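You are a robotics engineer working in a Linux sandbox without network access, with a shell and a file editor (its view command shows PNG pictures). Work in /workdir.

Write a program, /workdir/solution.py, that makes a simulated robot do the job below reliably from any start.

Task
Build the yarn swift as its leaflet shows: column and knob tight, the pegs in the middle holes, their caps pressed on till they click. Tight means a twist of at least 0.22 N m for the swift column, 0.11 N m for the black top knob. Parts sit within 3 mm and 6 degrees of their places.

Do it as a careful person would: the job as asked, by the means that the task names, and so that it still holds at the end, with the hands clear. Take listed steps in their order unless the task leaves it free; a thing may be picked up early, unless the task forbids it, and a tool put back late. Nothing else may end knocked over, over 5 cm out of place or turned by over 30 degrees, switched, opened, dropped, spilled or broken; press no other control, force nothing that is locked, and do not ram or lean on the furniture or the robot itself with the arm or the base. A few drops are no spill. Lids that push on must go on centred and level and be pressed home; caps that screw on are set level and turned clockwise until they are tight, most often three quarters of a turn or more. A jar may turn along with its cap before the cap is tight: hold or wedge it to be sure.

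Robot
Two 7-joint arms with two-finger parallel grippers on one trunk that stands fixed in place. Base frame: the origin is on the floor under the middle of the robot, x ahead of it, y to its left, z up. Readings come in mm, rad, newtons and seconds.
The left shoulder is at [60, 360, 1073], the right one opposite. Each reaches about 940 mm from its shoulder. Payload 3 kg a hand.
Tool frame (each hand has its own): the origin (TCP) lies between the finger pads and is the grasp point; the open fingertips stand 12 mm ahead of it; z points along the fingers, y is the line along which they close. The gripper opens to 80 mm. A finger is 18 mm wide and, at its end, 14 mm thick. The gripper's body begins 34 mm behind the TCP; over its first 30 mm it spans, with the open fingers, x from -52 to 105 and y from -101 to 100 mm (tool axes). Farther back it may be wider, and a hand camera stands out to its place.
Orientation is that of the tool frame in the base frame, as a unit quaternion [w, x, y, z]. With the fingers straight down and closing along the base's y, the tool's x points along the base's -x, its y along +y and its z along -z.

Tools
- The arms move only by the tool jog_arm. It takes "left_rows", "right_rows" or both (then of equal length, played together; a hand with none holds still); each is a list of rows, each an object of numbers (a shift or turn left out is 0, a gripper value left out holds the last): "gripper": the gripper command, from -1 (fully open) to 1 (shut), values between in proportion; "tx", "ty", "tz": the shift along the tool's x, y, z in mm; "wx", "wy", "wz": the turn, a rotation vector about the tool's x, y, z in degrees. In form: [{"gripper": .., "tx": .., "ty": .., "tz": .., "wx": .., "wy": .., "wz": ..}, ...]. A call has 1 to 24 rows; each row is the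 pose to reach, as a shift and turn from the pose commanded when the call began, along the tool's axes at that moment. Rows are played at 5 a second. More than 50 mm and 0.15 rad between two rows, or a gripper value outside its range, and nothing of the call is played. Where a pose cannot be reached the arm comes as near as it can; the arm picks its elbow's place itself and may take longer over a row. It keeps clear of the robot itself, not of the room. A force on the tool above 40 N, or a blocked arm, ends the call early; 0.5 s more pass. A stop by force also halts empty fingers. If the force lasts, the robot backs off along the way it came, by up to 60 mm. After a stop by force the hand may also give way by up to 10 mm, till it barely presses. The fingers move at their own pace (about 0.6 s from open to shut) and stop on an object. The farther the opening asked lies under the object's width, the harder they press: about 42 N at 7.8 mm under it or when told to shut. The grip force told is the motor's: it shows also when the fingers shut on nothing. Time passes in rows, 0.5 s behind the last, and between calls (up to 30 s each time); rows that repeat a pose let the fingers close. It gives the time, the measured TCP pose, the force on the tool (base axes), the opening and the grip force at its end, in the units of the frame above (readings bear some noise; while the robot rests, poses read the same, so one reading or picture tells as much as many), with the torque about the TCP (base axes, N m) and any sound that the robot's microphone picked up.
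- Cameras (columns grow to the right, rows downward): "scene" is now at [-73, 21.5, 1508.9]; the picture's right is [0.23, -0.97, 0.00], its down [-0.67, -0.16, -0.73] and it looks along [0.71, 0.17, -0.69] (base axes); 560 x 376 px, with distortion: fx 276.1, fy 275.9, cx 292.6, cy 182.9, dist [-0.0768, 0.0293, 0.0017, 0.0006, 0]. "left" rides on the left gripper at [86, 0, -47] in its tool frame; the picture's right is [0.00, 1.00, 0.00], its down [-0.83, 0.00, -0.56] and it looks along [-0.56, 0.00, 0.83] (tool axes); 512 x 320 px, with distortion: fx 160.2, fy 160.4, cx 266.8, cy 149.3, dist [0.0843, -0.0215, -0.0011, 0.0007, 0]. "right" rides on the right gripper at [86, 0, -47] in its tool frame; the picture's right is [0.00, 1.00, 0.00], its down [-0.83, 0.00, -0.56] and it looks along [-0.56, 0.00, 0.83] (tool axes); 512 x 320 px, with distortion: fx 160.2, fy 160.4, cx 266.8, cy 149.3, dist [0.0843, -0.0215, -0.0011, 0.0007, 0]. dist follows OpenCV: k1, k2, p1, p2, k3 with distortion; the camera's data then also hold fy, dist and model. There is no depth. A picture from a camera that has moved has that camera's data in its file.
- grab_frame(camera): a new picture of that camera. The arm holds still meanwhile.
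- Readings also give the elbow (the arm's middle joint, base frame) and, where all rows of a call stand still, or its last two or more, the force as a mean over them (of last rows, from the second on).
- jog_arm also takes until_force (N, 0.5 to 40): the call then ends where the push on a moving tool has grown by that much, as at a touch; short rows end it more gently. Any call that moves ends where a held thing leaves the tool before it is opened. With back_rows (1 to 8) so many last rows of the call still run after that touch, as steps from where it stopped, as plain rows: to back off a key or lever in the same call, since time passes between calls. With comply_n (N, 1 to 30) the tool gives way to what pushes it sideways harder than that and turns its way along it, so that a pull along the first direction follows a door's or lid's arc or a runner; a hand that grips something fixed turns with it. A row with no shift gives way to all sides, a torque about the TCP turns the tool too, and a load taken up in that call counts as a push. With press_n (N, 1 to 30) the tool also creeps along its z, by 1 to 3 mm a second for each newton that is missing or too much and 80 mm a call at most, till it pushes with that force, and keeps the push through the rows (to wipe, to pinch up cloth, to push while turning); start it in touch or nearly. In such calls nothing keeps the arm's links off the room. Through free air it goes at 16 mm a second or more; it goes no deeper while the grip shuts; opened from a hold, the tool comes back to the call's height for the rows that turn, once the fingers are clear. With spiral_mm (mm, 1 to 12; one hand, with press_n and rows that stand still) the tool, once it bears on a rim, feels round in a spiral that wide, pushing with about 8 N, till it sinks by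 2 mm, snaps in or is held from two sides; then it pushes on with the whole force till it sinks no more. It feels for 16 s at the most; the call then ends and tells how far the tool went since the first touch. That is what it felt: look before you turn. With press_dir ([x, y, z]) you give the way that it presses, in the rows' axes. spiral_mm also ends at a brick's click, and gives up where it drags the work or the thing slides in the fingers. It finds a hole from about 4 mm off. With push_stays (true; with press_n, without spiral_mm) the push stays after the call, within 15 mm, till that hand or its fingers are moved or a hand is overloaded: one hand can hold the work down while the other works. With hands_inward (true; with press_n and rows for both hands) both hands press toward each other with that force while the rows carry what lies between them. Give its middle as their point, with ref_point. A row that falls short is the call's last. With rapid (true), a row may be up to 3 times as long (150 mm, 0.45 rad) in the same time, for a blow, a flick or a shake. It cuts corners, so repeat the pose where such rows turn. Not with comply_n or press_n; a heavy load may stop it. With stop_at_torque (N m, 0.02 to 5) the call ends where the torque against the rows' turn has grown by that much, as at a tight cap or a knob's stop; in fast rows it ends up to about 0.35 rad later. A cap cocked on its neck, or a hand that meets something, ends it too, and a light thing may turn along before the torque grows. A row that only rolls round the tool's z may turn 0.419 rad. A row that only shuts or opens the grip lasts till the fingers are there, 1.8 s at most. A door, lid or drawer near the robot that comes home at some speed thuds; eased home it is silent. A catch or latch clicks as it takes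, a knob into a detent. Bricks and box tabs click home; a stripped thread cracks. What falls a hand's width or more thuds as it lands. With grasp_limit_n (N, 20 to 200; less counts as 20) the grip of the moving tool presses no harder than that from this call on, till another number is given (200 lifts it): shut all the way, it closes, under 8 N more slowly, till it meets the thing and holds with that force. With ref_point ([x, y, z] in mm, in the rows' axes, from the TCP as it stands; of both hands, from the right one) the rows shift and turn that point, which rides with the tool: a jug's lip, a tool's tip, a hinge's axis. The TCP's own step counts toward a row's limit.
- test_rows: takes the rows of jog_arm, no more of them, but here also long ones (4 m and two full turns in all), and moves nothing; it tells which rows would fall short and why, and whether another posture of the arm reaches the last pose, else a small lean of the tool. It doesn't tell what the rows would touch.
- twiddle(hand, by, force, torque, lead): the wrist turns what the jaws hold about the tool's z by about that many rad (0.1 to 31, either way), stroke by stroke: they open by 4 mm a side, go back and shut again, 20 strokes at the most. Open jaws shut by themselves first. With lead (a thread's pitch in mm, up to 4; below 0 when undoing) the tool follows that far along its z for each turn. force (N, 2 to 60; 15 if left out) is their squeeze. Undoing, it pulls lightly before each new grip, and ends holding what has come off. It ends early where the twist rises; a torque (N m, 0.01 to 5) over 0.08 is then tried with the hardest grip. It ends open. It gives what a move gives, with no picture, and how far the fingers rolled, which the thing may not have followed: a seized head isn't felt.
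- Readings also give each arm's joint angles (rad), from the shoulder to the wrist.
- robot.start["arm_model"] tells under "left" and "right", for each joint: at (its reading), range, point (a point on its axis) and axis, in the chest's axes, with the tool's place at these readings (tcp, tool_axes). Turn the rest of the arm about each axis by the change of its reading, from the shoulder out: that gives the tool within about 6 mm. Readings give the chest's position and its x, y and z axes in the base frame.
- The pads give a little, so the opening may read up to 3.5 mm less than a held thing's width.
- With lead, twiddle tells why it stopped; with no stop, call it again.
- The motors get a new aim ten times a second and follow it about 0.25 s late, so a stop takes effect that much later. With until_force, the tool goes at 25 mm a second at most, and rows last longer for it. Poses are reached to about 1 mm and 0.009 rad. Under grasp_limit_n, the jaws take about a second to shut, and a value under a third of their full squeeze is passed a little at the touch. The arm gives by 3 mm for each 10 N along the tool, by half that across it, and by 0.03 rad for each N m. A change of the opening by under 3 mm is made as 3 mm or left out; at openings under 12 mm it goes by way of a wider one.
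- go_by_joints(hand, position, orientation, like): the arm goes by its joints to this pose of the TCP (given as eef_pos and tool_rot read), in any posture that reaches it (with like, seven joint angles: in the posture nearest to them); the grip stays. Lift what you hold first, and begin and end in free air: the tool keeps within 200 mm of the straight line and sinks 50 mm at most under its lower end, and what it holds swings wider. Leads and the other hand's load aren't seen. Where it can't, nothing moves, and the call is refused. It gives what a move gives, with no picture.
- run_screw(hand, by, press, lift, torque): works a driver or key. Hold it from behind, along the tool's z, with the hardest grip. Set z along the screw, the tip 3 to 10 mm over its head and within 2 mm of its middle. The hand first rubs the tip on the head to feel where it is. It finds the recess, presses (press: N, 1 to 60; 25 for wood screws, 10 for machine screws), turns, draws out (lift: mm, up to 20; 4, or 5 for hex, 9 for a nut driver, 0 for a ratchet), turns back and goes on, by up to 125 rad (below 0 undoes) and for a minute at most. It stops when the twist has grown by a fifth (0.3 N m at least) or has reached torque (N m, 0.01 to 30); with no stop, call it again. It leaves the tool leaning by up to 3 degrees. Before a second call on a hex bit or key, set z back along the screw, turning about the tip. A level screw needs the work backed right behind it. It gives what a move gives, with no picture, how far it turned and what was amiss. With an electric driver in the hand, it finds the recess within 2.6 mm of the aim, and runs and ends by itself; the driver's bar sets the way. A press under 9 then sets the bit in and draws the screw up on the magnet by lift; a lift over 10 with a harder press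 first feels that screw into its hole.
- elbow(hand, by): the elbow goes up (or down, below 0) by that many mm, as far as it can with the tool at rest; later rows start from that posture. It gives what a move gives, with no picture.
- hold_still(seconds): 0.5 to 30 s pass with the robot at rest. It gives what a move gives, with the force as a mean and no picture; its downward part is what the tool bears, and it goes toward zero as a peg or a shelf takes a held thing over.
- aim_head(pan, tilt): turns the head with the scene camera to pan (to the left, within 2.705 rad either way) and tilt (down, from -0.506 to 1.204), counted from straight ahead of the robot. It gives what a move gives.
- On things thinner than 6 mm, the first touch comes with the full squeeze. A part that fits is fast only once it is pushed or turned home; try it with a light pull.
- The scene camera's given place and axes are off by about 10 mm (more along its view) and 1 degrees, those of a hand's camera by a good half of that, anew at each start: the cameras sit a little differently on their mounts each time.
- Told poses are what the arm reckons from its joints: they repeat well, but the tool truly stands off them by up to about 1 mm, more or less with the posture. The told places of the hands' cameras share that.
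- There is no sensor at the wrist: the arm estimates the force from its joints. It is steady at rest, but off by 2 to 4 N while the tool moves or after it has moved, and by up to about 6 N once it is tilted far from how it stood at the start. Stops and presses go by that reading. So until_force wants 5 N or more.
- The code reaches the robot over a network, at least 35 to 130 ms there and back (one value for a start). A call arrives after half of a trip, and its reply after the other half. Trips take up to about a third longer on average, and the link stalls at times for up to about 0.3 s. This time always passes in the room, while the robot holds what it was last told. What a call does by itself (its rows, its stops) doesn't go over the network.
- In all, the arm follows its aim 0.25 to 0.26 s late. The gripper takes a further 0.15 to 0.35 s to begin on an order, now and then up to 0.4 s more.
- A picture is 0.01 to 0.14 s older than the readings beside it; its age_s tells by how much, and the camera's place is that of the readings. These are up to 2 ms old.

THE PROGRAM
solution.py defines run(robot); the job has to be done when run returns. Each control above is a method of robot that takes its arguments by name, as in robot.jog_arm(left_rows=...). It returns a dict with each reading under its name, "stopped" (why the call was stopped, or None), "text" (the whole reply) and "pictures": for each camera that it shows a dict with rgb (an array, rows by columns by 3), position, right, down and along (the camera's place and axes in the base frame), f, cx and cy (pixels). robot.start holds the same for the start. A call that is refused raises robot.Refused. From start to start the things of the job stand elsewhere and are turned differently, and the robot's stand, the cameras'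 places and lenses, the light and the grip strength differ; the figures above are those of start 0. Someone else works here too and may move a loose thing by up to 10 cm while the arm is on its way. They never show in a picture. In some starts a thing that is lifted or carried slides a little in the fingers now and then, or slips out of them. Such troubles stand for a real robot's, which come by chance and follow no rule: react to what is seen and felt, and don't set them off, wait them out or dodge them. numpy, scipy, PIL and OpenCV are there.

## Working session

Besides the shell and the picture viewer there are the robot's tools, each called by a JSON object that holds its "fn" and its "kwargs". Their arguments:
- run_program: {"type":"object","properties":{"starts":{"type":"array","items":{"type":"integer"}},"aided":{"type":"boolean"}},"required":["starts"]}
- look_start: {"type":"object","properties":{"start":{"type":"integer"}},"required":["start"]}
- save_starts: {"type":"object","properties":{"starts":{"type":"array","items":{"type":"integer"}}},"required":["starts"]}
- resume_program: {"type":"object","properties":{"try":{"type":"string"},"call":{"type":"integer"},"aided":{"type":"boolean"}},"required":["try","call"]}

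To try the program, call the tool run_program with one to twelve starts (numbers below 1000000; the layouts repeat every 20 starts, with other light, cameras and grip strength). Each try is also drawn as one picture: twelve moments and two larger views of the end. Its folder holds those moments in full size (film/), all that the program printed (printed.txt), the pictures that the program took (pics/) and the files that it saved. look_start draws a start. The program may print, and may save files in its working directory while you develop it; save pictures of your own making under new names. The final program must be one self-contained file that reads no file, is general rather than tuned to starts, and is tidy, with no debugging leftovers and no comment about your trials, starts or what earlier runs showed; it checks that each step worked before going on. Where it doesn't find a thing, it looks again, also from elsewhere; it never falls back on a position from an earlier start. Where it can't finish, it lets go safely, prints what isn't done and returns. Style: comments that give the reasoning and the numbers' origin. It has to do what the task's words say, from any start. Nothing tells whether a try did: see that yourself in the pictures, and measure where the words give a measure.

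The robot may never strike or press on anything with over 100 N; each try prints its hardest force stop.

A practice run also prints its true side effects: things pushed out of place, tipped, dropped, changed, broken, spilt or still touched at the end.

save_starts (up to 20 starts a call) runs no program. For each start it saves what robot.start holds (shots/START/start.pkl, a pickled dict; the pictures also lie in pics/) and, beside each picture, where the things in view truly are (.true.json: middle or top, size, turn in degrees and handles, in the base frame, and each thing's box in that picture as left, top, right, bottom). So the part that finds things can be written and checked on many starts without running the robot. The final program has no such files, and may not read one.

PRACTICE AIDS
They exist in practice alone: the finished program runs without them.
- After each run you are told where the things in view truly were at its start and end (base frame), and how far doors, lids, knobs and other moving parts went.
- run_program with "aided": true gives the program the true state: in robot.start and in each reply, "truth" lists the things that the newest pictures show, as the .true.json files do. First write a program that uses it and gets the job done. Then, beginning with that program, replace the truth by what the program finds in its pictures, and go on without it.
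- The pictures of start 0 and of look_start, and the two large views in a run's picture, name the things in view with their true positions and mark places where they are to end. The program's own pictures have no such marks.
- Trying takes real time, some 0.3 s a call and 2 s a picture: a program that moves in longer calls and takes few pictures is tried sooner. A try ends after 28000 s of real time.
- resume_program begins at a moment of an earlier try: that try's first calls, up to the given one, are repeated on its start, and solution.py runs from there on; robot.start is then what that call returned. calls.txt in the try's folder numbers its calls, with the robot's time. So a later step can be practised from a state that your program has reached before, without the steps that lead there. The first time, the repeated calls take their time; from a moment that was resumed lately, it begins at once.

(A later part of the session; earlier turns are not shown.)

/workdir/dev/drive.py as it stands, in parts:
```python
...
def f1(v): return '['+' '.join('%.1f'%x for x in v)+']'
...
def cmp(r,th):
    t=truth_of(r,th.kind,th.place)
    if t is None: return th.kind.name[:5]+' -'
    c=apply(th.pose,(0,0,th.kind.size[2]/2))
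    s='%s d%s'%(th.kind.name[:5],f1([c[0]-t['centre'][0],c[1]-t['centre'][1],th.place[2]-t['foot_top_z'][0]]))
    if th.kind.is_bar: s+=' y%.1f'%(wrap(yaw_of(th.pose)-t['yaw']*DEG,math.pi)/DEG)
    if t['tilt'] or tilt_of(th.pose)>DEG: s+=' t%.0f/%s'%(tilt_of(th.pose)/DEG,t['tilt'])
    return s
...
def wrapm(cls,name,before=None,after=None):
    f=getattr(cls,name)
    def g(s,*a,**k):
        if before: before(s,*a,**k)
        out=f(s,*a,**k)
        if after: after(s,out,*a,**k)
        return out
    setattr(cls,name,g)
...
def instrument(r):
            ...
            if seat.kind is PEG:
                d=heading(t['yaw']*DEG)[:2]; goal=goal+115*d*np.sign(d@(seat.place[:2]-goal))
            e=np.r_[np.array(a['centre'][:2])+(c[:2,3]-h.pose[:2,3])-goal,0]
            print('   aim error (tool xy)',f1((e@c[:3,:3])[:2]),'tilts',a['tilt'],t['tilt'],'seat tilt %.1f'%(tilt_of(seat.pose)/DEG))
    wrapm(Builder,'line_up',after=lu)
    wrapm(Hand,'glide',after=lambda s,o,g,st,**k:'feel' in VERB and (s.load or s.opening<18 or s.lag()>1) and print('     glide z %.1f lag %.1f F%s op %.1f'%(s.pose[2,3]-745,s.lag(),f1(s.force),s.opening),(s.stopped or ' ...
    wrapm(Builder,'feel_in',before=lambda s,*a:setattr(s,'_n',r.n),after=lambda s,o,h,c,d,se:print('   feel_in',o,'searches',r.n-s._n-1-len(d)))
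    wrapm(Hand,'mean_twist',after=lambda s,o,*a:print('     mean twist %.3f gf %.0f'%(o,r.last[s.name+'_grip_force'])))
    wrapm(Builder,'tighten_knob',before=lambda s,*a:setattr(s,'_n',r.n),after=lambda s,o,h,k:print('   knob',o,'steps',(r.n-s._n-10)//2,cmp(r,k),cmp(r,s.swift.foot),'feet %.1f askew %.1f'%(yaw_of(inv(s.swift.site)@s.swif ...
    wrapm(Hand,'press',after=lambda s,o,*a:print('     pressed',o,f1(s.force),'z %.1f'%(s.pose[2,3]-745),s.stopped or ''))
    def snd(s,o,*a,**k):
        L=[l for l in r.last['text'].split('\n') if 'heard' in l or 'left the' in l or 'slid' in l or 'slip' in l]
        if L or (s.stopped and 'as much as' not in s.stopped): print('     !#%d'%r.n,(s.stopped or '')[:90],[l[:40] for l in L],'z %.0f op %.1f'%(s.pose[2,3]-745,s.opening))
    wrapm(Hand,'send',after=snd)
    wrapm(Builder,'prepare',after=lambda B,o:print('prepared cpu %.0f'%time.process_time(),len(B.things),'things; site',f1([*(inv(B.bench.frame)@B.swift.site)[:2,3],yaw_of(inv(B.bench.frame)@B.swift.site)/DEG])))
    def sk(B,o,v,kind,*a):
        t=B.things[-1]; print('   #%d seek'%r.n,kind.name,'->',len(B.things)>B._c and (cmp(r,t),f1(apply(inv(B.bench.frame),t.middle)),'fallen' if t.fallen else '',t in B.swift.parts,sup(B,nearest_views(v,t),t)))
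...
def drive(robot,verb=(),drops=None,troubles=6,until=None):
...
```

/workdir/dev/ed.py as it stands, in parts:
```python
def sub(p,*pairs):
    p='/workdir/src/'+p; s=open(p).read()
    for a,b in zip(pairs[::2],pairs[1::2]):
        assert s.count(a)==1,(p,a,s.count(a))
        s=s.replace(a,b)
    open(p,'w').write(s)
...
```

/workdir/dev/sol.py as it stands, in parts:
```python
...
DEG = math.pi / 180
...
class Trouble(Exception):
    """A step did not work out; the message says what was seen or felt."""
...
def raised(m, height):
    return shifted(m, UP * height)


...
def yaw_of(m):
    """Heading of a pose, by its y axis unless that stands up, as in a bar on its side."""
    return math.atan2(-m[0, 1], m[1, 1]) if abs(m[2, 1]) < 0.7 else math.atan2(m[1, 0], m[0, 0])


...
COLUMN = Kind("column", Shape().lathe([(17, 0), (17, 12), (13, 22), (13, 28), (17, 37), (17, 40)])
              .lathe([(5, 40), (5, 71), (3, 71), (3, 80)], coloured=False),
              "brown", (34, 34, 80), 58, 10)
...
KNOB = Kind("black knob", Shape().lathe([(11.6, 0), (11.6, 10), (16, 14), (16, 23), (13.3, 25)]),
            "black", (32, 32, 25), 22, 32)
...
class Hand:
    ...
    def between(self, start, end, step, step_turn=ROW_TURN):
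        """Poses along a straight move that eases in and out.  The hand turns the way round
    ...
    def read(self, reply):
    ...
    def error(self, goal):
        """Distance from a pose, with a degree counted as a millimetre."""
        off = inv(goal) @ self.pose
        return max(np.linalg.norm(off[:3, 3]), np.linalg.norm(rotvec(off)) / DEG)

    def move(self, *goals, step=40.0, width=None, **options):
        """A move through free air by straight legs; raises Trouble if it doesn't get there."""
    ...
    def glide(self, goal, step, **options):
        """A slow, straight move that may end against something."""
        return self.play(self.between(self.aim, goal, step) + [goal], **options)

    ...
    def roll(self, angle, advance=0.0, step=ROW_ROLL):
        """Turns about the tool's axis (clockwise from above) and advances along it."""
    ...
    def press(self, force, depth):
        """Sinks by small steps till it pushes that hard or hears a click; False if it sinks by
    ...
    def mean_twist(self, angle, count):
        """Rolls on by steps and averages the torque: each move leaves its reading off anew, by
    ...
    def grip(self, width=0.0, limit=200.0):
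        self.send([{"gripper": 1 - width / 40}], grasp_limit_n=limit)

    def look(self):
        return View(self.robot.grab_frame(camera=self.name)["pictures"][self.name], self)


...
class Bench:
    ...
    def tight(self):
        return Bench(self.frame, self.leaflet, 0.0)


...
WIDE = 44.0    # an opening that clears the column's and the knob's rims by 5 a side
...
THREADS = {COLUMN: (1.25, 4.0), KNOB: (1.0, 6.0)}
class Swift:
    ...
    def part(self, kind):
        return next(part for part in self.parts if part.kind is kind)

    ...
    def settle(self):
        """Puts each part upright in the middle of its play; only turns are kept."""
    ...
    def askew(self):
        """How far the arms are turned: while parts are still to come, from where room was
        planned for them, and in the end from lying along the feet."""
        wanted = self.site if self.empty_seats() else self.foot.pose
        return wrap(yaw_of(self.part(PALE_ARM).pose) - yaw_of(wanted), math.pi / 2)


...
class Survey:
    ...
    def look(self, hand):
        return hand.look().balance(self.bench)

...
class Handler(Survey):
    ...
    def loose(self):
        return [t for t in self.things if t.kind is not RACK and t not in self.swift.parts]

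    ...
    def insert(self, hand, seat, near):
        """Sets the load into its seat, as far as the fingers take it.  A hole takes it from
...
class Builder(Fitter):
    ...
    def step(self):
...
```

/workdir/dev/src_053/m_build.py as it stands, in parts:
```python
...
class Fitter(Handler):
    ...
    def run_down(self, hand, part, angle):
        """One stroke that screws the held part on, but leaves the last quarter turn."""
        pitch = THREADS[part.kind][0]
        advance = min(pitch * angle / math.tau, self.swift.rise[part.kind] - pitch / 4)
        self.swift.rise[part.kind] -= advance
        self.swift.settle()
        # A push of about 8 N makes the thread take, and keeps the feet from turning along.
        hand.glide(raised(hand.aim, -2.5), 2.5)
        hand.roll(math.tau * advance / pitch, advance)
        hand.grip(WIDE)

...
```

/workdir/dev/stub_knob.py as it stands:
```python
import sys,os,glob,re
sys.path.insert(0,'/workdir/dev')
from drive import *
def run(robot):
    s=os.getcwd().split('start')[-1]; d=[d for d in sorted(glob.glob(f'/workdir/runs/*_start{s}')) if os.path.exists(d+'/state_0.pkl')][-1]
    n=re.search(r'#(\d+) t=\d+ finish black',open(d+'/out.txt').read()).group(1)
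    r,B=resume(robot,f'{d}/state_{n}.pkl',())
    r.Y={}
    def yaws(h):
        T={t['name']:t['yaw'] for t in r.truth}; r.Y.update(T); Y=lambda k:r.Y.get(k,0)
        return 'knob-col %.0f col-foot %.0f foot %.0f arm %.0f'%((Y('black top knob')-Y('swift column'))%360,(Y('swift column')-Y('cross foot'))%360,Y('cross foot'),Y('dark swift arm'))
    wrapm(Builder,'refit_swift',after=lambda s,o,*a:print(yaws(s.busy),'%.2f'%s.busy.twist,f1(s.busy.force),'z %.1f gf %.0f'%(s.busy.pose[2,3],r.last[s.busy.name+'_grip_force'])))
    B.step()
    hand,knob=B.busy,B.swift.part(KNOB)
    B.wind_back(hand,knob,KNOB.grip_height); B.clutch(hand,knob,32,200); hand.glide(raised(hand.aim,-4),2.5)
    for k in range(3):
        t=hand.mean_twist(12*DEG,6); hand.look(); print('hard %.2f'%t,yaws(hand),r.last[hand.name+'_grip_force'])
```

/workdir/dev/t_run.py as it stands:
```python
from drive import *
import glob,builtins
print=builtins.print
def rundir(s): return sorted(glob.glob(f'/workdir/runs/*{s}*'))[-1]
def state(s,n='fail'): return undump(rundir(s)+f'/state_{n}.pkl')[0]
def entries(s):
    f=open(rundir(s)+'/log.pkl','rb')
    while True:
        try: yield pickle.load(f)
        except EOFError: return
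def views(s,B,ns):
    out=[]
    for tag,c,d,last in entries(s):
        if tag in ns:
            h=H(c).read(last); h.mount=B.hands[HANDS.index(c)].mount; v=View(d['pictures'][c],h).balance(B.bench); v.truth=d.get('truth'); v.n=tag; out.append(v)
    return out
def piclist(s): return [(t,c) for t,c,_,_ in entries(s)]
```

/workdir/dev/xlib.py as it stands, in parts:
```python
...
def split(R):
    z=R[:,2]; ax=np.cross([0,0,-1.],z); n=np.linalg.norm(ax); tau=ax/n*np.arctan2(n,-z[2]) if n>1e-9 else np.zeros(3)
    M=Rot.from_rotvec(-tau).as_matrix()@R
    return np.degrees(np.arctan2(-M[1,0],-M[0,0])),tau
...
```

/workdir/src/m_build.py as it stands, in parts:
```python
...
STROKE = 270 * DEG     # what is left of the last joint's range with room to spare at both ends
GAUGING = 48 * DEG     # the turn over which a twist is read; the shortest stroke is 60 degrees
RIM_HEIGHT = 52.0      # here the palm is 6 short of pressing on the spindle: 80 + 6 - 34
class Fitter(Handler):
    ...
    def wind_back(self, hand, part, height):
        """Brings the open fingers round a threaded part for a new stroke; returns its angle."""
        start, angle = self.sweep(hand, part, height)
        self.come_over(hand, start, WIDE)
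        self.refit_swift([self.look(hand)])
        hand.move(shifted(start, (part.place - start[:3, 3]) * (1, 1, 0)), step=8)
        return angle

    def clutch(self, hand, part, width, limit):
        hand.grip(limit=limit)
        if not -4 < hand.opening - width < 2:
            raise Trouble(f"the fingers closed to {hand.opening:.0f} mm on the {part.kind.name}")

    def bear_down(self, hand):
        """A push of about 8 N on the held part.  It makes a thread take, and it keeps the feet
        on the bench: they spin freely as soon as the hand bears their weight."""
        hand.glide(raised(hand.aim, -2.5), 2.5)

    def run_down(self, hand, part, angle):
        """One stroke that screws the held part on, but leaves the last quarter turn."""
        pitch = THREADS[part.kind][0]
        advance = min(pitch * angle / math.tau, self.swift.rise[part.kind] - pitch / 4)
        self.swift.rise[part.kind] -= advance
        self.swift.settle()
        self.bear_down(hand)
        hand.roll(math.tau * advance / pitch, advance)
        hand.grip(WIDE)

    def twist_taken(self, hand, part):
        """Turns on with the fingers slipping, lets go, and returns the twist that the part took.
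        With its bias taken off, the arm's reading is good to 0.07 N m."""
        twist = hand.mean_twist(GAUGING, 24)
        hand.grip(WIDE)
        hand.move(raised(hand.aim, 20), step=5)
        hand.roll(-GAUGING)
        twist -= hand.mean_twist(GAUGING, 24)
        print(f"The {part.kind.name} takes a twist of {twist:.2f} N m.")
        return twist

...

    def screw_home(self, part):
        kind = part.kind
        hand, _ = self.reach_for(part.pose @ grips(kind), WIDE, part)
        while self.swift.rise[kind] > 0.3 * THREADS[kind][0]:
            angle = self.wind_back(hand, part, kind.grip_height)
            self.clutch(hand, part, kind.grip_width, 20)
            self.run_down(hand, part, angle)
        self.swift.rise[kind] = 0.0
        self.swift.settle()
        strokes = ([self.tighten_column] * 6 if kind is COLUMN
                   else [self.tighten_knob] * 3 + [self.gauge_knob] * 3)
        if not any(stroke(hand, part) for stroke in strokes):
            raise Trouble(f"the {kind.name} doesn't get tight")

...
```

```bash
cd /workdir/dev; cat > t_th.py <<'E'
# thread angles from the truth in the logs: column vs cross foot, knob vs column
import sys; sys.path.insert(0,'/workdir/dev')
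from t_run import *
import re
for d in sorted(glob.glob(f'/workdir/runs/{sys.argv[1]}_start*')):
    o=open(d+'/out.txt').read(); gf=re.findall(r'mean twist \S+ gf (\d+)',o)
    seq=[];kn=[]
    for tag,c,p,last in entries(d.split('/')[-1]):
        T={t['name']:t for t in p.get('truth') or []}
        if 'swift column' in T and 'cross foot' in T and 806<T['swift column']['centre'][2]<808:
            v=round((T['swift column']['yaw']-T['cross foot']['yaw'])%360)
            if not seq or abs(v-seq[-1][1])>1: seq.append((tag,v))
        if 'swift column' in T and 'black top knob' in T and 850<T['black top knob']['centre'][2]<852:
            v=round((T['black top knob']['yaw']-T['swift column']['yaw'])%360)
            if not kn or abs(v-kn[-1])>1: kn.append(v)
    print(d[-3:],'gf',gf[:1],'col',seq,'knob',kn[-14:])
E
OMP_NUM_THREADS=1 python t_th.py 053; OMP_NUM_THREADS=1 python t_th.py 040;  OMP_NUM_THREADS=1 python t_th.py 038 | cut -c1-100
```

```text
204 gf ['28'] col [(266, 302), (331, 186)] knob [73, 253, 245, 238, 230, 221, 213, 206, 198, 190, 182, 174, 166, 162]
205 gf ['25'] col [(247, 273), (312, 145)] knob [42, 222, 214, 206, 198, 190, 182, 174, 166, 158, 150, 142, 134, 130]
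206 gf ['34'] col [(238, 93), (257, 343), (336, 340)] knob [357, 177, 169, 162, 153, 145, 137, 135]
207 gf ['32'] col [(205, 152), (270, 35)] knob [149, 330, 322, 314, 306, 298, 290, 282, 273, 266, 258, 250, 242, 239]
208 gf ['22'] col [(278, 316), (343, 201)] knob [319, 139, 130, 122, 114, 106, 98, 90, 82, 74, 66, 58, 52, 49]
209 gf ['23'] col [(513, 228), (578, 121)] knob [116, 296, 288, 280, 272, 264, 256, 248, 241, 234, 227, 223]
210 gf ['33'] col [(233, 166), (299, 40)] knob [242, 62, 54, 46, 38, 30, 22, 13, 6, 357, 350, 342, 334, 331]
211 gf ['24'] col [(267, 123), (332, 11)] knob [28, 207, 199, 191, 183, 175, 167, 159, 151, 143, 135, 127, 119, 117]
212 gf ['25'] col [(367, 51), (433, 285)] knob [208, 28, 20, 12, 4, 356, 348, 340, 332, 324, 316, 308, 300]
213 gf ['27'] col [(202, 198), (268, 78)] knob [250, 70, 62, 54, 46, 38, 30, 22, 14, 6, 358, 350, 342, 337]
214 gf ['33'] col [(206, 272), (272, 162)] knob [185, 5, 357, 349, 341, 333, 325, 317, 309, 301, 293, 286, 278, 274]
215 gf ['33'] col [(262, 48), (328, 283)] knob [8, 188, 181, 173, 165, 157, 149, 140, 133, 125, 117, 109, 101, 96]
192 gf ['32'] col [(264, 316), (331, 202)] knob [202, 22, 14, 6, 358, 350, 342, 334, 326, 318, 310, 302, 294, 291]
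193 gf ['34'] col [(195, 198), (262, 80)] knob [262, 84, 77, 69, 61, 53, 45, 37, 29, 21, 13, 5, 0]
194 gf ['33'] col [(237, 272), (303, 159)] knob [172, 352, 345, 337, 328, 321, 312, 305, 297, 289, 281, 273, 265]
195 gf ['34'] col [(280, 2), (346, 249)] knob []
196 gf ['30'] col [(228, 358), (293, 241)] knob [161, 341, 333]
197 gf ['38'] col [(259, 318), (324, 202)] knob []
198 gf ['33'] col [(231, 347), (299, 238)] knob [112, 293, 285, 277, 269, 261, 253, 245, 237, 229, 221, 213, 205, 200]
199 gf ['32'] col [(239, 62), (304, 306)] knob [172, 352, 344, 336, 328, 320, 312, 304, 296, 288, 280, 272, 264, 262]
200 gf [] col [] knob []
201 gf ['28'] col [(221, 136), (287, 26)] knob [241, 62, 54, 46, 38, 30, 22, 14, 6, 358, 350, 342, 334, 329]
202 gf [] col [] knob []
203 gf ['32'] col [(231, 26), (296, 264)] knob [69, 249, 241, 233, 225, 217, 209, 202, 193, 185, 177, 169, 162, 159]
162 gf ['25'] col [(364, 331), (430, 210)] knob [99, 279, 272, 264, 256, 248, 240, 232, 224, 216, 20
168 gf ['23'] col [(275, 17), (341, 265)] knob [279, 98, 89, 81, 73, 66, 58, 49, 41, 33, 25, 18, 12]
171 gf ['37'] col [(225, 301), (291, 190)] knob [25, 205, 197, 189, 181, 173, 165, 157, 149, 141, 13
172 gf ['32'] col [(244, 37), (310, 289)] knob [206, 26, 18, 9, 2, 354, 346, 338, 329, 322, 314, 306
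174 gf ['38'] col [(206, 273), (272, 157)] knob [192, 12, 4, 355, 348, 339, 332, 324, 315, 308, 300,
175 gf ['24'] col [(324, 30), (389, 266)] knob [42, 222, 215, 207, 198, 191, 183, 175, 167, 158, 151
176 gf ['32'] col [(262, 16), (328, 249)] knob [168, 348, 341, 333, 325, 317, 309, 301, 293, 285, 27
177 gf ['31'] col [(290, 32), (355, 269)] knob [205, 25, 17, 9, 1, 353, 345, 337, 329, 321, 313, 305
178 gf ['32'] col [(224, 182), (291, 60)] knob [23, 203, 195, 187, 179, 171, 163, 155, 147, 139, 131
179 gf ['28'] col [(249, 106), (313, 341)] knob [137, 317, 309, 301, 293, 285, 277, 269, 261, 253, 2
```

```bash
cd /workdir/dev; cat > /tmp/e.py <<'E'
import sys; sys.path.insert(0,'/workdir/dev')
from ed import *
between('m_build.py','    def bear_down(self','    def run_down(self','')
sub('m_build.py','''        self.bear_down(hand)
        hand.roll(math.tau''','''        # A push of about 8 N makes the thread take, and keeps the feet from turning along.
        hand.glide(raised(hand.aim, -2.5), 2.5)
        hand.roll(math.tau''')
between('m_build.py','    def twist_taken(self','    def screw_home(self','''    def clutch_rim(self, hand, column):
        """Holds the column by its rim with the palm pressing on the spindle, which keeps the feet
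        from turning along.  The fingers slip at 0.27 to 0.45 N m, by the grip's strength.
        Returns how far they can turn."""
        angle = self.wind_back(hand, column, RIM_HEIGHT)
        if not hand.press(29, 10):
            raise Trouble("the palm doesn't meet the column's spindle")
        self.clutch(hand, column, 34, 35)
        return angle

    def clutch_knob(self, hand, knob):
        """The same for the knob, on which the fingers slip at about 0.25 N m.  They push down with
        some 10 N: if they bore the swift's weight, it would spin with the knob still loose."""
        angle = self.wind_back(hand, knob, KNOB.grip_height)
        self.clutch(hand, knob, KNOB.grip_width, 20)
        hand.glide(raised(hand.aim, -3.5), 2.5)
        return min(angle, 105 * DEG + GAUGING)    # the push wears off as they slip

    def tighten(self, hand, part):
        """One stroke that ends with the fingers slipping, which spares the thread.  Returns whether
        the part is tight.  With its bias taken off, the arm's reading is good to 0.07 N m."""
        angle = (self.clutch_rim if part.kind is COLUMN else self.clutch_knob)(hand, part)
        hand.roll(angle - GAUGING, step=0.2)
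        twist = hand.mean_twist(GAUGING, 24)
        hand.grip(WIDE)
        hand.move(raised(hand.aim, 20), step=5)
        hand.roll(-GAUGING)
        twist -= hand.mean_twist(GAUGING, 24)
        print(f"The {part.kind.name} takes a twist of {twist:.2f} N m.")
        return twist > TIGHT[part.kind]

''')
sub('m_build.py','''        strokes = ([self.tighten_column] * 6 if kind is COLUMN
                   else [self.tighten_knob] * 3 + [self.gauge_knob] * 3)
        if not any(stroke(hand, part) for stroke in strokes):''','''        if not any(self.tighten(hand, part) for _ in range(6)):''',
'''GAUGING = 48''','''# The task asks for 0.22 and 0.11 N m; the knob's is raised to twice the reading's error.
TIGHT = {COLUMN: 0.22, KNOB: 0.14}
GAUGING = 48''')
s=open('/workdir/dev/drive.py').read()
a=s.index("    wrapm(Builder,'tighten_knob'"); b=s.index('\n',a)
s=s[:a]+"    wrapm(Builder,'screw_home',after=lambda s,o,k:print('   screwed',cmp(r,k),cmp(r,s.swift.foot),'feet %.1f askew %.1f'%(yaw_of(inv(s.swift.site)@s.swift.foot.pose)/DEG,s.swift.askew()/DEG)))"+s[b:]
open('/workdir/dev/drive.py','w').write(s)
E
python /tmp/e.py; bash build.sh; OMP_NUM_THREADS=1 python lint.py; awk 'length>100{print FILENAME": "FNR}' sol.py; sed -n 1,12p ../src/m_build.py
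python - <<'E'
s=open('/workdir/dev/stub_knob.py').read()
s=s.replace("    B.step()\n","    wrapm(Hand,'mean_twist',after=lambda h,o,*a:(h.look(),print(yaws(h),f1(h.force))))\n    B.step()\n    B.tighten(B.busy,B.swift.part(KNOB))\n    B.tighten(B.busy,B.swift.part(KNOB))\n")
open('/workdir/dev/stub_knob.py','w').write(s)
E
cp stub_knob.py ../solution.py
```

```text
undefined ['self']
unused []
unused methods []
unknown attrs set()


# ---------------------------------------------------------------------------- the leaflet's steps

STROKE = 270 * DEG     # what is left of the last joint's range with room to spare at both ends
# The task asks for 0.22 and 0.11 N m; the knob's is raised to twice the reading's error.
TIGHT = {COLUMN: 0.22, KNOB: 0.14}
GAUGING = 48 * DEG     # the turn over which a twist is read; the shortest stroke is 60 degrees
RIM_HEIGHT = 52.0      # here the palm is 6 short of pressing on the spindle: 80 + 6 - 34


class Fitter(Handler):
```

{"fn": "resume_program", "kwargs": {"try": "053_start206", "call": 472, "aided": true}}

```text
start 206: the program ran to its end; ended at 986 s after 279 calls; force stops 0; side effects: ys knob is still touched; picture: runs/057_start206/film.png
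truly, at the start (base frame, mm): studded swift foot middle [621.0, 244.0, 762.0], turned -112.0 degrees; cross foot middle [651.0, 46.0, 756.0], turned 2.0 degrees; white bearing ring middle [751.0, 173.0, 748.0], turned 9.0 degrees; brass washer middle [523.0, 150.0, 747.0], turned -179.0 degrees; pale swift arm middle [665.0, 400.0, 755.0], turned 0.0 degrees; dark swift arm middle [648.0, 452.0, 755.0], turned -4.0 degrees; skein peg middle [532.0, -7.0, 791.0], turned -90.0 degrees; skein peg middle [574.0, -7.0, 791.0], turned -90.0 degrees; skein peg middle [616.0, -7.0, 791.0], turned -90.0 degrees; skein peg middle [658.0, -7.0, 791.0], turned -90.0 degrees; swift column middle [786.0, 314.0, 785.0], turned -133.0 degrees; black top knob middle [758.0, 235.0, 757.0], turned -28.0 degrees; green peg cap middle [517.0, 228.0, 754.0], turned -42.0 degrees; green peg cap middle [516.0, -65.0, 754.0], turned -82.0 degrees; green peg cap middle [769.0, -74.0, 754.0], turned 59.0 degrees; green peg cap middle [818.0, -96.0, 754.0], turned -134.0 degrees
truly, at the end (base frame, mm): studded swift foot middle [652.0, 184.0, 762.0], turned 114.0 degrees; cross foot middle [652.0, 185.0, 756.0], turned -156.0 degrees; brass washer middle [652.0, 184.0, 835.0], turned 81.0 degrees; pale swift arm middle [653.0, 184.0, 823.0], turned 143.0 degrees; dark swift arm middle [652.0, 184.0, 823.0], turned -127.0 degrees; skein peg middle [532.0, -7.0, 791.0], turned -90.0 degrees; skein peg middle [574.0, -7.0, 791.0], turned -90.0 degrees; skein peg middle [616.0, -7.0, 791.0], turned -90.0 degrees; skein peg middle [658.0, -7.0, 791.0], turned -90.0 degrees; swift column middle [652.0, 184.0, 807.0], turned -175.0 degrees; black top knob middle [652.0, 185.0, 851.0],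 turned -91.0 degrees; green peg cap middle [494.0, 225.0, 754.0], turned -42.0 degrees; green peg cap middle [516.0, -65.0, 754.0], turned -82.0 degrees; green peg cap middle [769.0, -74.0, 754.0], turned 59.0 degrees; green peg cap middle [714.0, -55.0, 754.0], turned -133.0 degrees; peg block middle [595.0, -7.0, 754.0], turned -90.0 degrees
```

```bash
cd /workdir; cut -c1-170 runs/057_start206/out.txt | tail -32
```

```text
knob-col 267 col-foot 340 foot -46 arm -46 -0.15 [-1.3 0.0 0.9] z 885.8 gf 0
knob-col 358 col-foot 340 foot -46 arm -46 -0.04 [0.3 1.0 0.3] z 884.2 gf 0
knob-col 179 col-foot 340 foot -46 arm -46 -0.07 [-0.5 -0.2 -0.6] z 884.3 gf 0
     mean twist 0.233 gf 20
knob-col 84 col-foot 340 foot -47 arm -46 [0.4 0.1 3.4]
     mean twist -0.068 gf 0
knob-col 84 col-foot 340 foot -47 arm -46 [-3.4 2.6 -0.5]
The black knob takes a twist of 0.30 N m.
   screwed black d[0.0 -0.2 0.2] studd d[-0.1 -0.1 0.1] y0.6 feet -1.4 askew -0.5
knob-col 84 col-foot 340 foot -47 arm -46 0.00 [-0.6 0.7 -0.2] z 911.2 gf 0
knob-col 84 col-foot 340 foot -47 arm -46 -0.12 [-0.4 0.8 -0.3] z 883.7 gf 0
     mean twist 0.239 gf 19
knob-col 85 col-foot 340 foot -92 arm -78 [0.1 0.8 -1.4]
     mean twist -0.061 gf 0
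knob-col 85 col-foot 340 foot -92 arm -78 [-0.1 1.2 -0.7]
The black knob takes a twist of 0.30 N m.
knob-col 85 col-foot 340 foot -92 arm -78 -0.17 [-0.2 -2.0 0.7] z 884.0 gf 0
     mean twist 0.140 gf 22
knob-col 84 col-foot 340 foot -134 arm -111 [-0.6 1.1 -1.0]
     mean twist -0.060 gf 0
knob-col 84 col-foot 340 foot -134 arm -111 [-1.0 -0.3 -0.8]
The black knob takes a twist of 0.20 N m.
knob-col 84 col-foot 340 foot -134 arm -111 -0.12 [1.0 -1.3 -2.5] z 883.6 gf 0
     mean twist 0.610 gf 39
knob-col 84 col-foot 340 foot -138 arm -114 [-1.0 0.1 4.2]
hard 0.61 knob-col 84 col-foot 340 foot -138 arm -114 39.2
     mean twist 0.497 gf 39
knob-col 84 col-foot 340 foot -148 arm -122 [-0.1 0.2 5.0]
hard 0.50 knob-col 84 col-foot 340 foot -148 arm -122 39.1
     mean twist 0.492 gf 39
knob-col 84 col-foot 341 foot -156 arm -127 [0.4 1.1 5.2]
hard 0.49 knob-col 84 col-foot 341 foot -156 arm -127 39.0
```

```bash
cd /workdir/dev; cat > /tmp/e.py <<'E'
import sys; sys.path.insert(0,'/workdir/dev')
from ed import *
sub('m_build.py','''        """One stroke that screws the held part on, but leaves the last quarter turn."""''','''        """One stroke that screws the held part on, at most as far as its seat."""''',
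'''self.swift.rise[part.kind] - pitch / 4)''','''self.swift.rise[part.kind])''',
'''        while self.swift.rise[kind] > 0.3 * THREADS[kind][0]:''','''        while self.swift.rise[kind] > 0.01:''',
'''        self.swift.rise[kind] = 0.0
        self.swift.settle()
''','',
'''        angle = self.wind_back(hand, knob, KNOB.grip_height)
        self.clutch(hand, knob, KNOB.grip_width, 20)
        hand.glide(raised(hand.aim, -3.5), 2.5)
        return min(angle, 105 * DEG + GAUGING)    # the push wears off as they slip
''','''        self.wind_back(hand, knob, KNOB.grip_height)
        self.clutch(hand, knob, KNOB.grip_width, 20)
        hand.glide(raised(hand.aim, -4), 2.5)
        return GAUGING + 5 * DEG    # the push wears off within twice as much slip
''','some 10 N: if','some 12 N: if')
E
python /tmp/e.py; bash build.sh; OMP_NUM_THREADS=1 python lint.py; awk 'length>100{print FILENAME": "FNR}' sol.py; sed -i 's/for k in range(3):/for k in range(1):/' stub_knob.py; cp stub_knob.py ../solution.py
```

```text
undefined ['self']
unused []
unused methods []
unknown attrs set()
```

{"fn": "resume_program", "kwargs": {"try": "053_start206", "call": 472, "aided": true}}

```text
start 206: the program ran to its end; ended at 962 s after 263 calls; force stops 0; side effects: ys knob is still touched; picture: runs/058_start206/film.png
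truly, at the start (base frame, mm): studded swift foot middle [621.0, 244.0, 762.0], turned -112.0 degrees; cross foot middle [651.0, 46.0, 756.0], turned 2.0 degrees; white bearing ring middle [751.0, 173.0, 748.0], turned 9.0 degrees; brass washer middle [523.0, 150.0, 747.0], turned -179.0 degrees; pale swift arm middle [665.0, 400.0, 755.0], turned 0.0 degrees; dark swift arm middle [648.0, 452.0, 755.0], turned -4.0 degrees; skein peg middle [532.0, -7.0, 791.0], turned -90.0 degrees; skein peg middle [574.0, -7.0, 791.0], turned -90.0 degrees; skein peg middle [616.0, -7.0, 791.0], turned -90.0 degrees; skein peg middle [658.0, -7.0, 791.0], turned -90.0 degrees; swift column middle [786.0, 314.0, 785.0], turned -133.0 degrees; black top knob middle [758.0, 235.0, 757.0], turned -28.0 degrees; green peg cap middle [517.0, 228.0, 754.0], turned -42.0 degrees; green peg cap middle [516.0, -65.0, 754.0], turned -82.0 degrees; green peg cap middle [769.0, -74.0, 754.0], turned 59.0 degrees; green peg cap middle [818.0, -96.0, 754.0], turned -134.0 degrees
truly, at the end (base frame, mm): studded swift foot middle [650.0, 192.0, 762.0], turned -150.0 degrees; cross foot middle [649.0, 192.0, 756.0], turned -60.0 degrees; brass washer middle [650.0, 192.0, 835.0], turned 150.0 degrees; pale swift arm middle [650.0, 192.0, 823.0], turned -147.0 degrees; dark swift arm middle [650.0, 192.0, 823.0], turned -58.0 degrees; skein peg middle [532.0, -7.0, 791.0], turned -90.0 degrees; skein peg middle [574.0, -7.0, 791.0], turned -90.0 degrees; skein peg middle [616.0, -7.0, 791.0], turned -90.0 degrees; skein peg middle [658.0, -7.0, 791.0], turned -90.0 degrees; swift column middle [650.0, 192.0, 807.0], turned -80.0 degrees; black top knob middle [650.0, 192.0, 851.0],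 turned 4.0 degrees; green peg cap middle [494.0, 225.0, 754.0], turned -42.0 degrees; green peg cap middle [516.0, -65.0, 754.0], turned -82.0 degrees; green peg cap middle [769.0, -74.0, 754.0], turned 59.0 degrees; green peg cap middle [714.0, -55.0, 754.0], turned -133.0 degrees; peg block middle [595.0, -7.0, 754.0], turned -90.0 degrees
```

```bash
cd /workdir; cut -c1-170 runs/058_start206/out.txt | tail -32
```

```text
#472 t=699 finish black knob
knob-col 174 col-foot 340 foot -46 arm -46 -0.01 [-0.4 -0.8 -0.2] z 889.0 gf 0
knob-col 265 col-foot 340 foot -46 arm -46 0.03 [-0.1 0.5 -0.3] z 887.9 gf 0
knob-col 355 col-foot 340 foot -46 arm -46 -0.01 [0.3 -0.8 0.5] z 888.0 gf 0
knob-col 85 col-foot 340 foot -46 arm -46 -0.07 [0.8 0.4 -1.6] z 887.5 gf 0
knob-col 176 col-foot 340 foot -46 arm -46 -0.15 [0.3 0.1 -1.4] z 885.9 gf 0
knob-col 267 col-foot 340 foot -46 arm -46 -0.05 [0.7 -0.3 0.3] z 885.5 gf 0
knob-col 358 col-foot 340 foot -46 arm -46 -0.08 [-0.4 -1.3 -0.4] z 884.9 gf 0
knob-col 89 col-foot 340 foot -46 arm -46 -0.15 [0.0 0.3 -1.1] z 883.8 gf 0
     mean twist 0.278 gf 19
knob-col 84 col-foot 340 foot -48 arm -47 [0.3 0.1 3.1]
     mean twist -0.088 gf 0
knob-col 85 col-foot 340 foot -48 arm -47 [-1.7 0.9 -1.2]
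The black knob takes a twist of 0.37 N m.
   screwed black d[1.3 0.2 -0.1] studd d[1.0 0.3 -0.1] y1.5 feet -1.5 askew -0.6
knob-col 85 col-foot 340 foot -48 arm -47 -0.23 [-1.5 1.0 -1.2] z 910.9 gf 0
knob-col 85 col-foot 340 foot -48 arm -47 -0.06 [0.1 -0.6 -1.4] z 883.8 gf 0
     mean twist 0.362 gf 22
knob-col 84 col-foot 340 foot -50 arm -49 [1.5 0.7 2.9]
     mean twist -0.063 gf 0
knob-col 84 col-foot 340 foot -50 arm -49 [1.6 1.1 -1.1]
The black knob takes a twist of 0.43 N m.
knob-col 84 col-foot 340 foot -50 arm -49 -0.01 [-0.1 -0.4 0.1] z 883.9 gf 0
     mean twist 0.199 gf 21
knob-col 84 col-foot 340 foot -51 arm -50 [0.5 0.2 2.1]
     mean twist -0.086 gf 0
knob-col 84 col-foot 340 foot -51 arm -50 [0.6 1.5 -1.0]
The black knob takes a twist of 0.28 N m.
knob-col 84 col-foot 340 foot -51 arm -50 -0.11 [0.8 0.0 -1.9] z 884.0 gf 0
     mean twist 0.652 gf 39
knob-col 84 col-foot 340 foot -60 arm -58 [-4.1 1.4 8.3]
hard 0.65 knob-col 84 col-foot 340 foot -60 arm -58 39.3
```

```bash
cd /workdir; ls dev src; wc -l src/*.py dev/sol.py
```

```text
dev:
__pycache__
build.sh
cal.pkl
cal0.py
cal6.pkl
col.pkl
cols.pkl
corners.pkl
corners.py
cv.sh
drive.py
e1.py
e2.py
e3.py
e4.py
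e5.py
e6.py
e7.py
ed.py
ev.pkl
far.py
held.pkl
lay.py
lay0.pkl
lay1.pkl
lay10.pkl
lay11.pkl
lay12.pkl
lay13.pkl
lay14.pkl
lay15.pkl
lay16.pkl
lay17.pkl
lay18.pkl
lay19.pkl
lay2.pkl
lay3.pkl
lay4.pkl
lay5.pkl
lay6.pkl
lay7.pkl
lay8.pkl
lay9.pkl
lint.py
loads.pkl
logv.py
m2.py
m3.py
meas.py
mk_held.py
mk_sv.py
mont.py
nb.py
nb2.py
o.sh
o0.txt
o1.txt
party.py
pl.sh
plan_all.py
reach.py
rec.py
sol.py
src_035
src_038b
src_040
src_053
stub_drops.py
stub_knob.py
stub_nat.py
sum.sh
sv
t.py
t1.py
t2.py
t3.py
t4.py
t5.py
t6.py
t7.py
t_all.py
t_b2.py
t_bench.py
t_bf.py
t_cal.py
t_col.py
t_col2.py
t_col3.py
t_col4.py
t_cov.py
t_dbg.py
t_far.py
t_far2.py
t_find.py
t_ft.py
t_h2.py
t_h3.py
t_h3f.py
t_h4.py
t_h5.py
t_h6.py
t_held.py
t_hold.py
t_ld.py
t_lean.py
t_loads.py
t_mr.py
t_mv.py
t_nb.py
t_noway.py
t_pg.py
t_plan.py
t_prof.py
t_room.py
t_run.py
t_s2.py
t_s3.py
t_sl.py
t_sl2.py
t_sv.py
t_table.py
t_th.py
t_tip.py
t_why.py
t_x.py
tip2.py
tiptest.py
truth.py
v0.py
vt.py
x2.py
xlib.py

src:
a_head.py
b_parts.py
c_view.py
d_fit.py
e_table.py
f_find.py
g_arm.py
h_room.py
i_plan.py
j_swift.py
k_survey.py
l_skills.py
m_build.py
n_run.py
   111 src/a_head.py
   186 src/b_parts.py
   134 src/c_view.py
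   190 src/d_fit.py
    58 src/e_table.py
   214 src/f_find.py
   244 src/g_arm.py
   182 src/h_room.py
   515 src/i_plan.py
   109 src/j_swift.py
   177 src/k_survey.py
   282 src/l_skills.py
   245 src/m_build.py
   206 src/n_run.py
  2853 dev/sol.py
  5706 total
```

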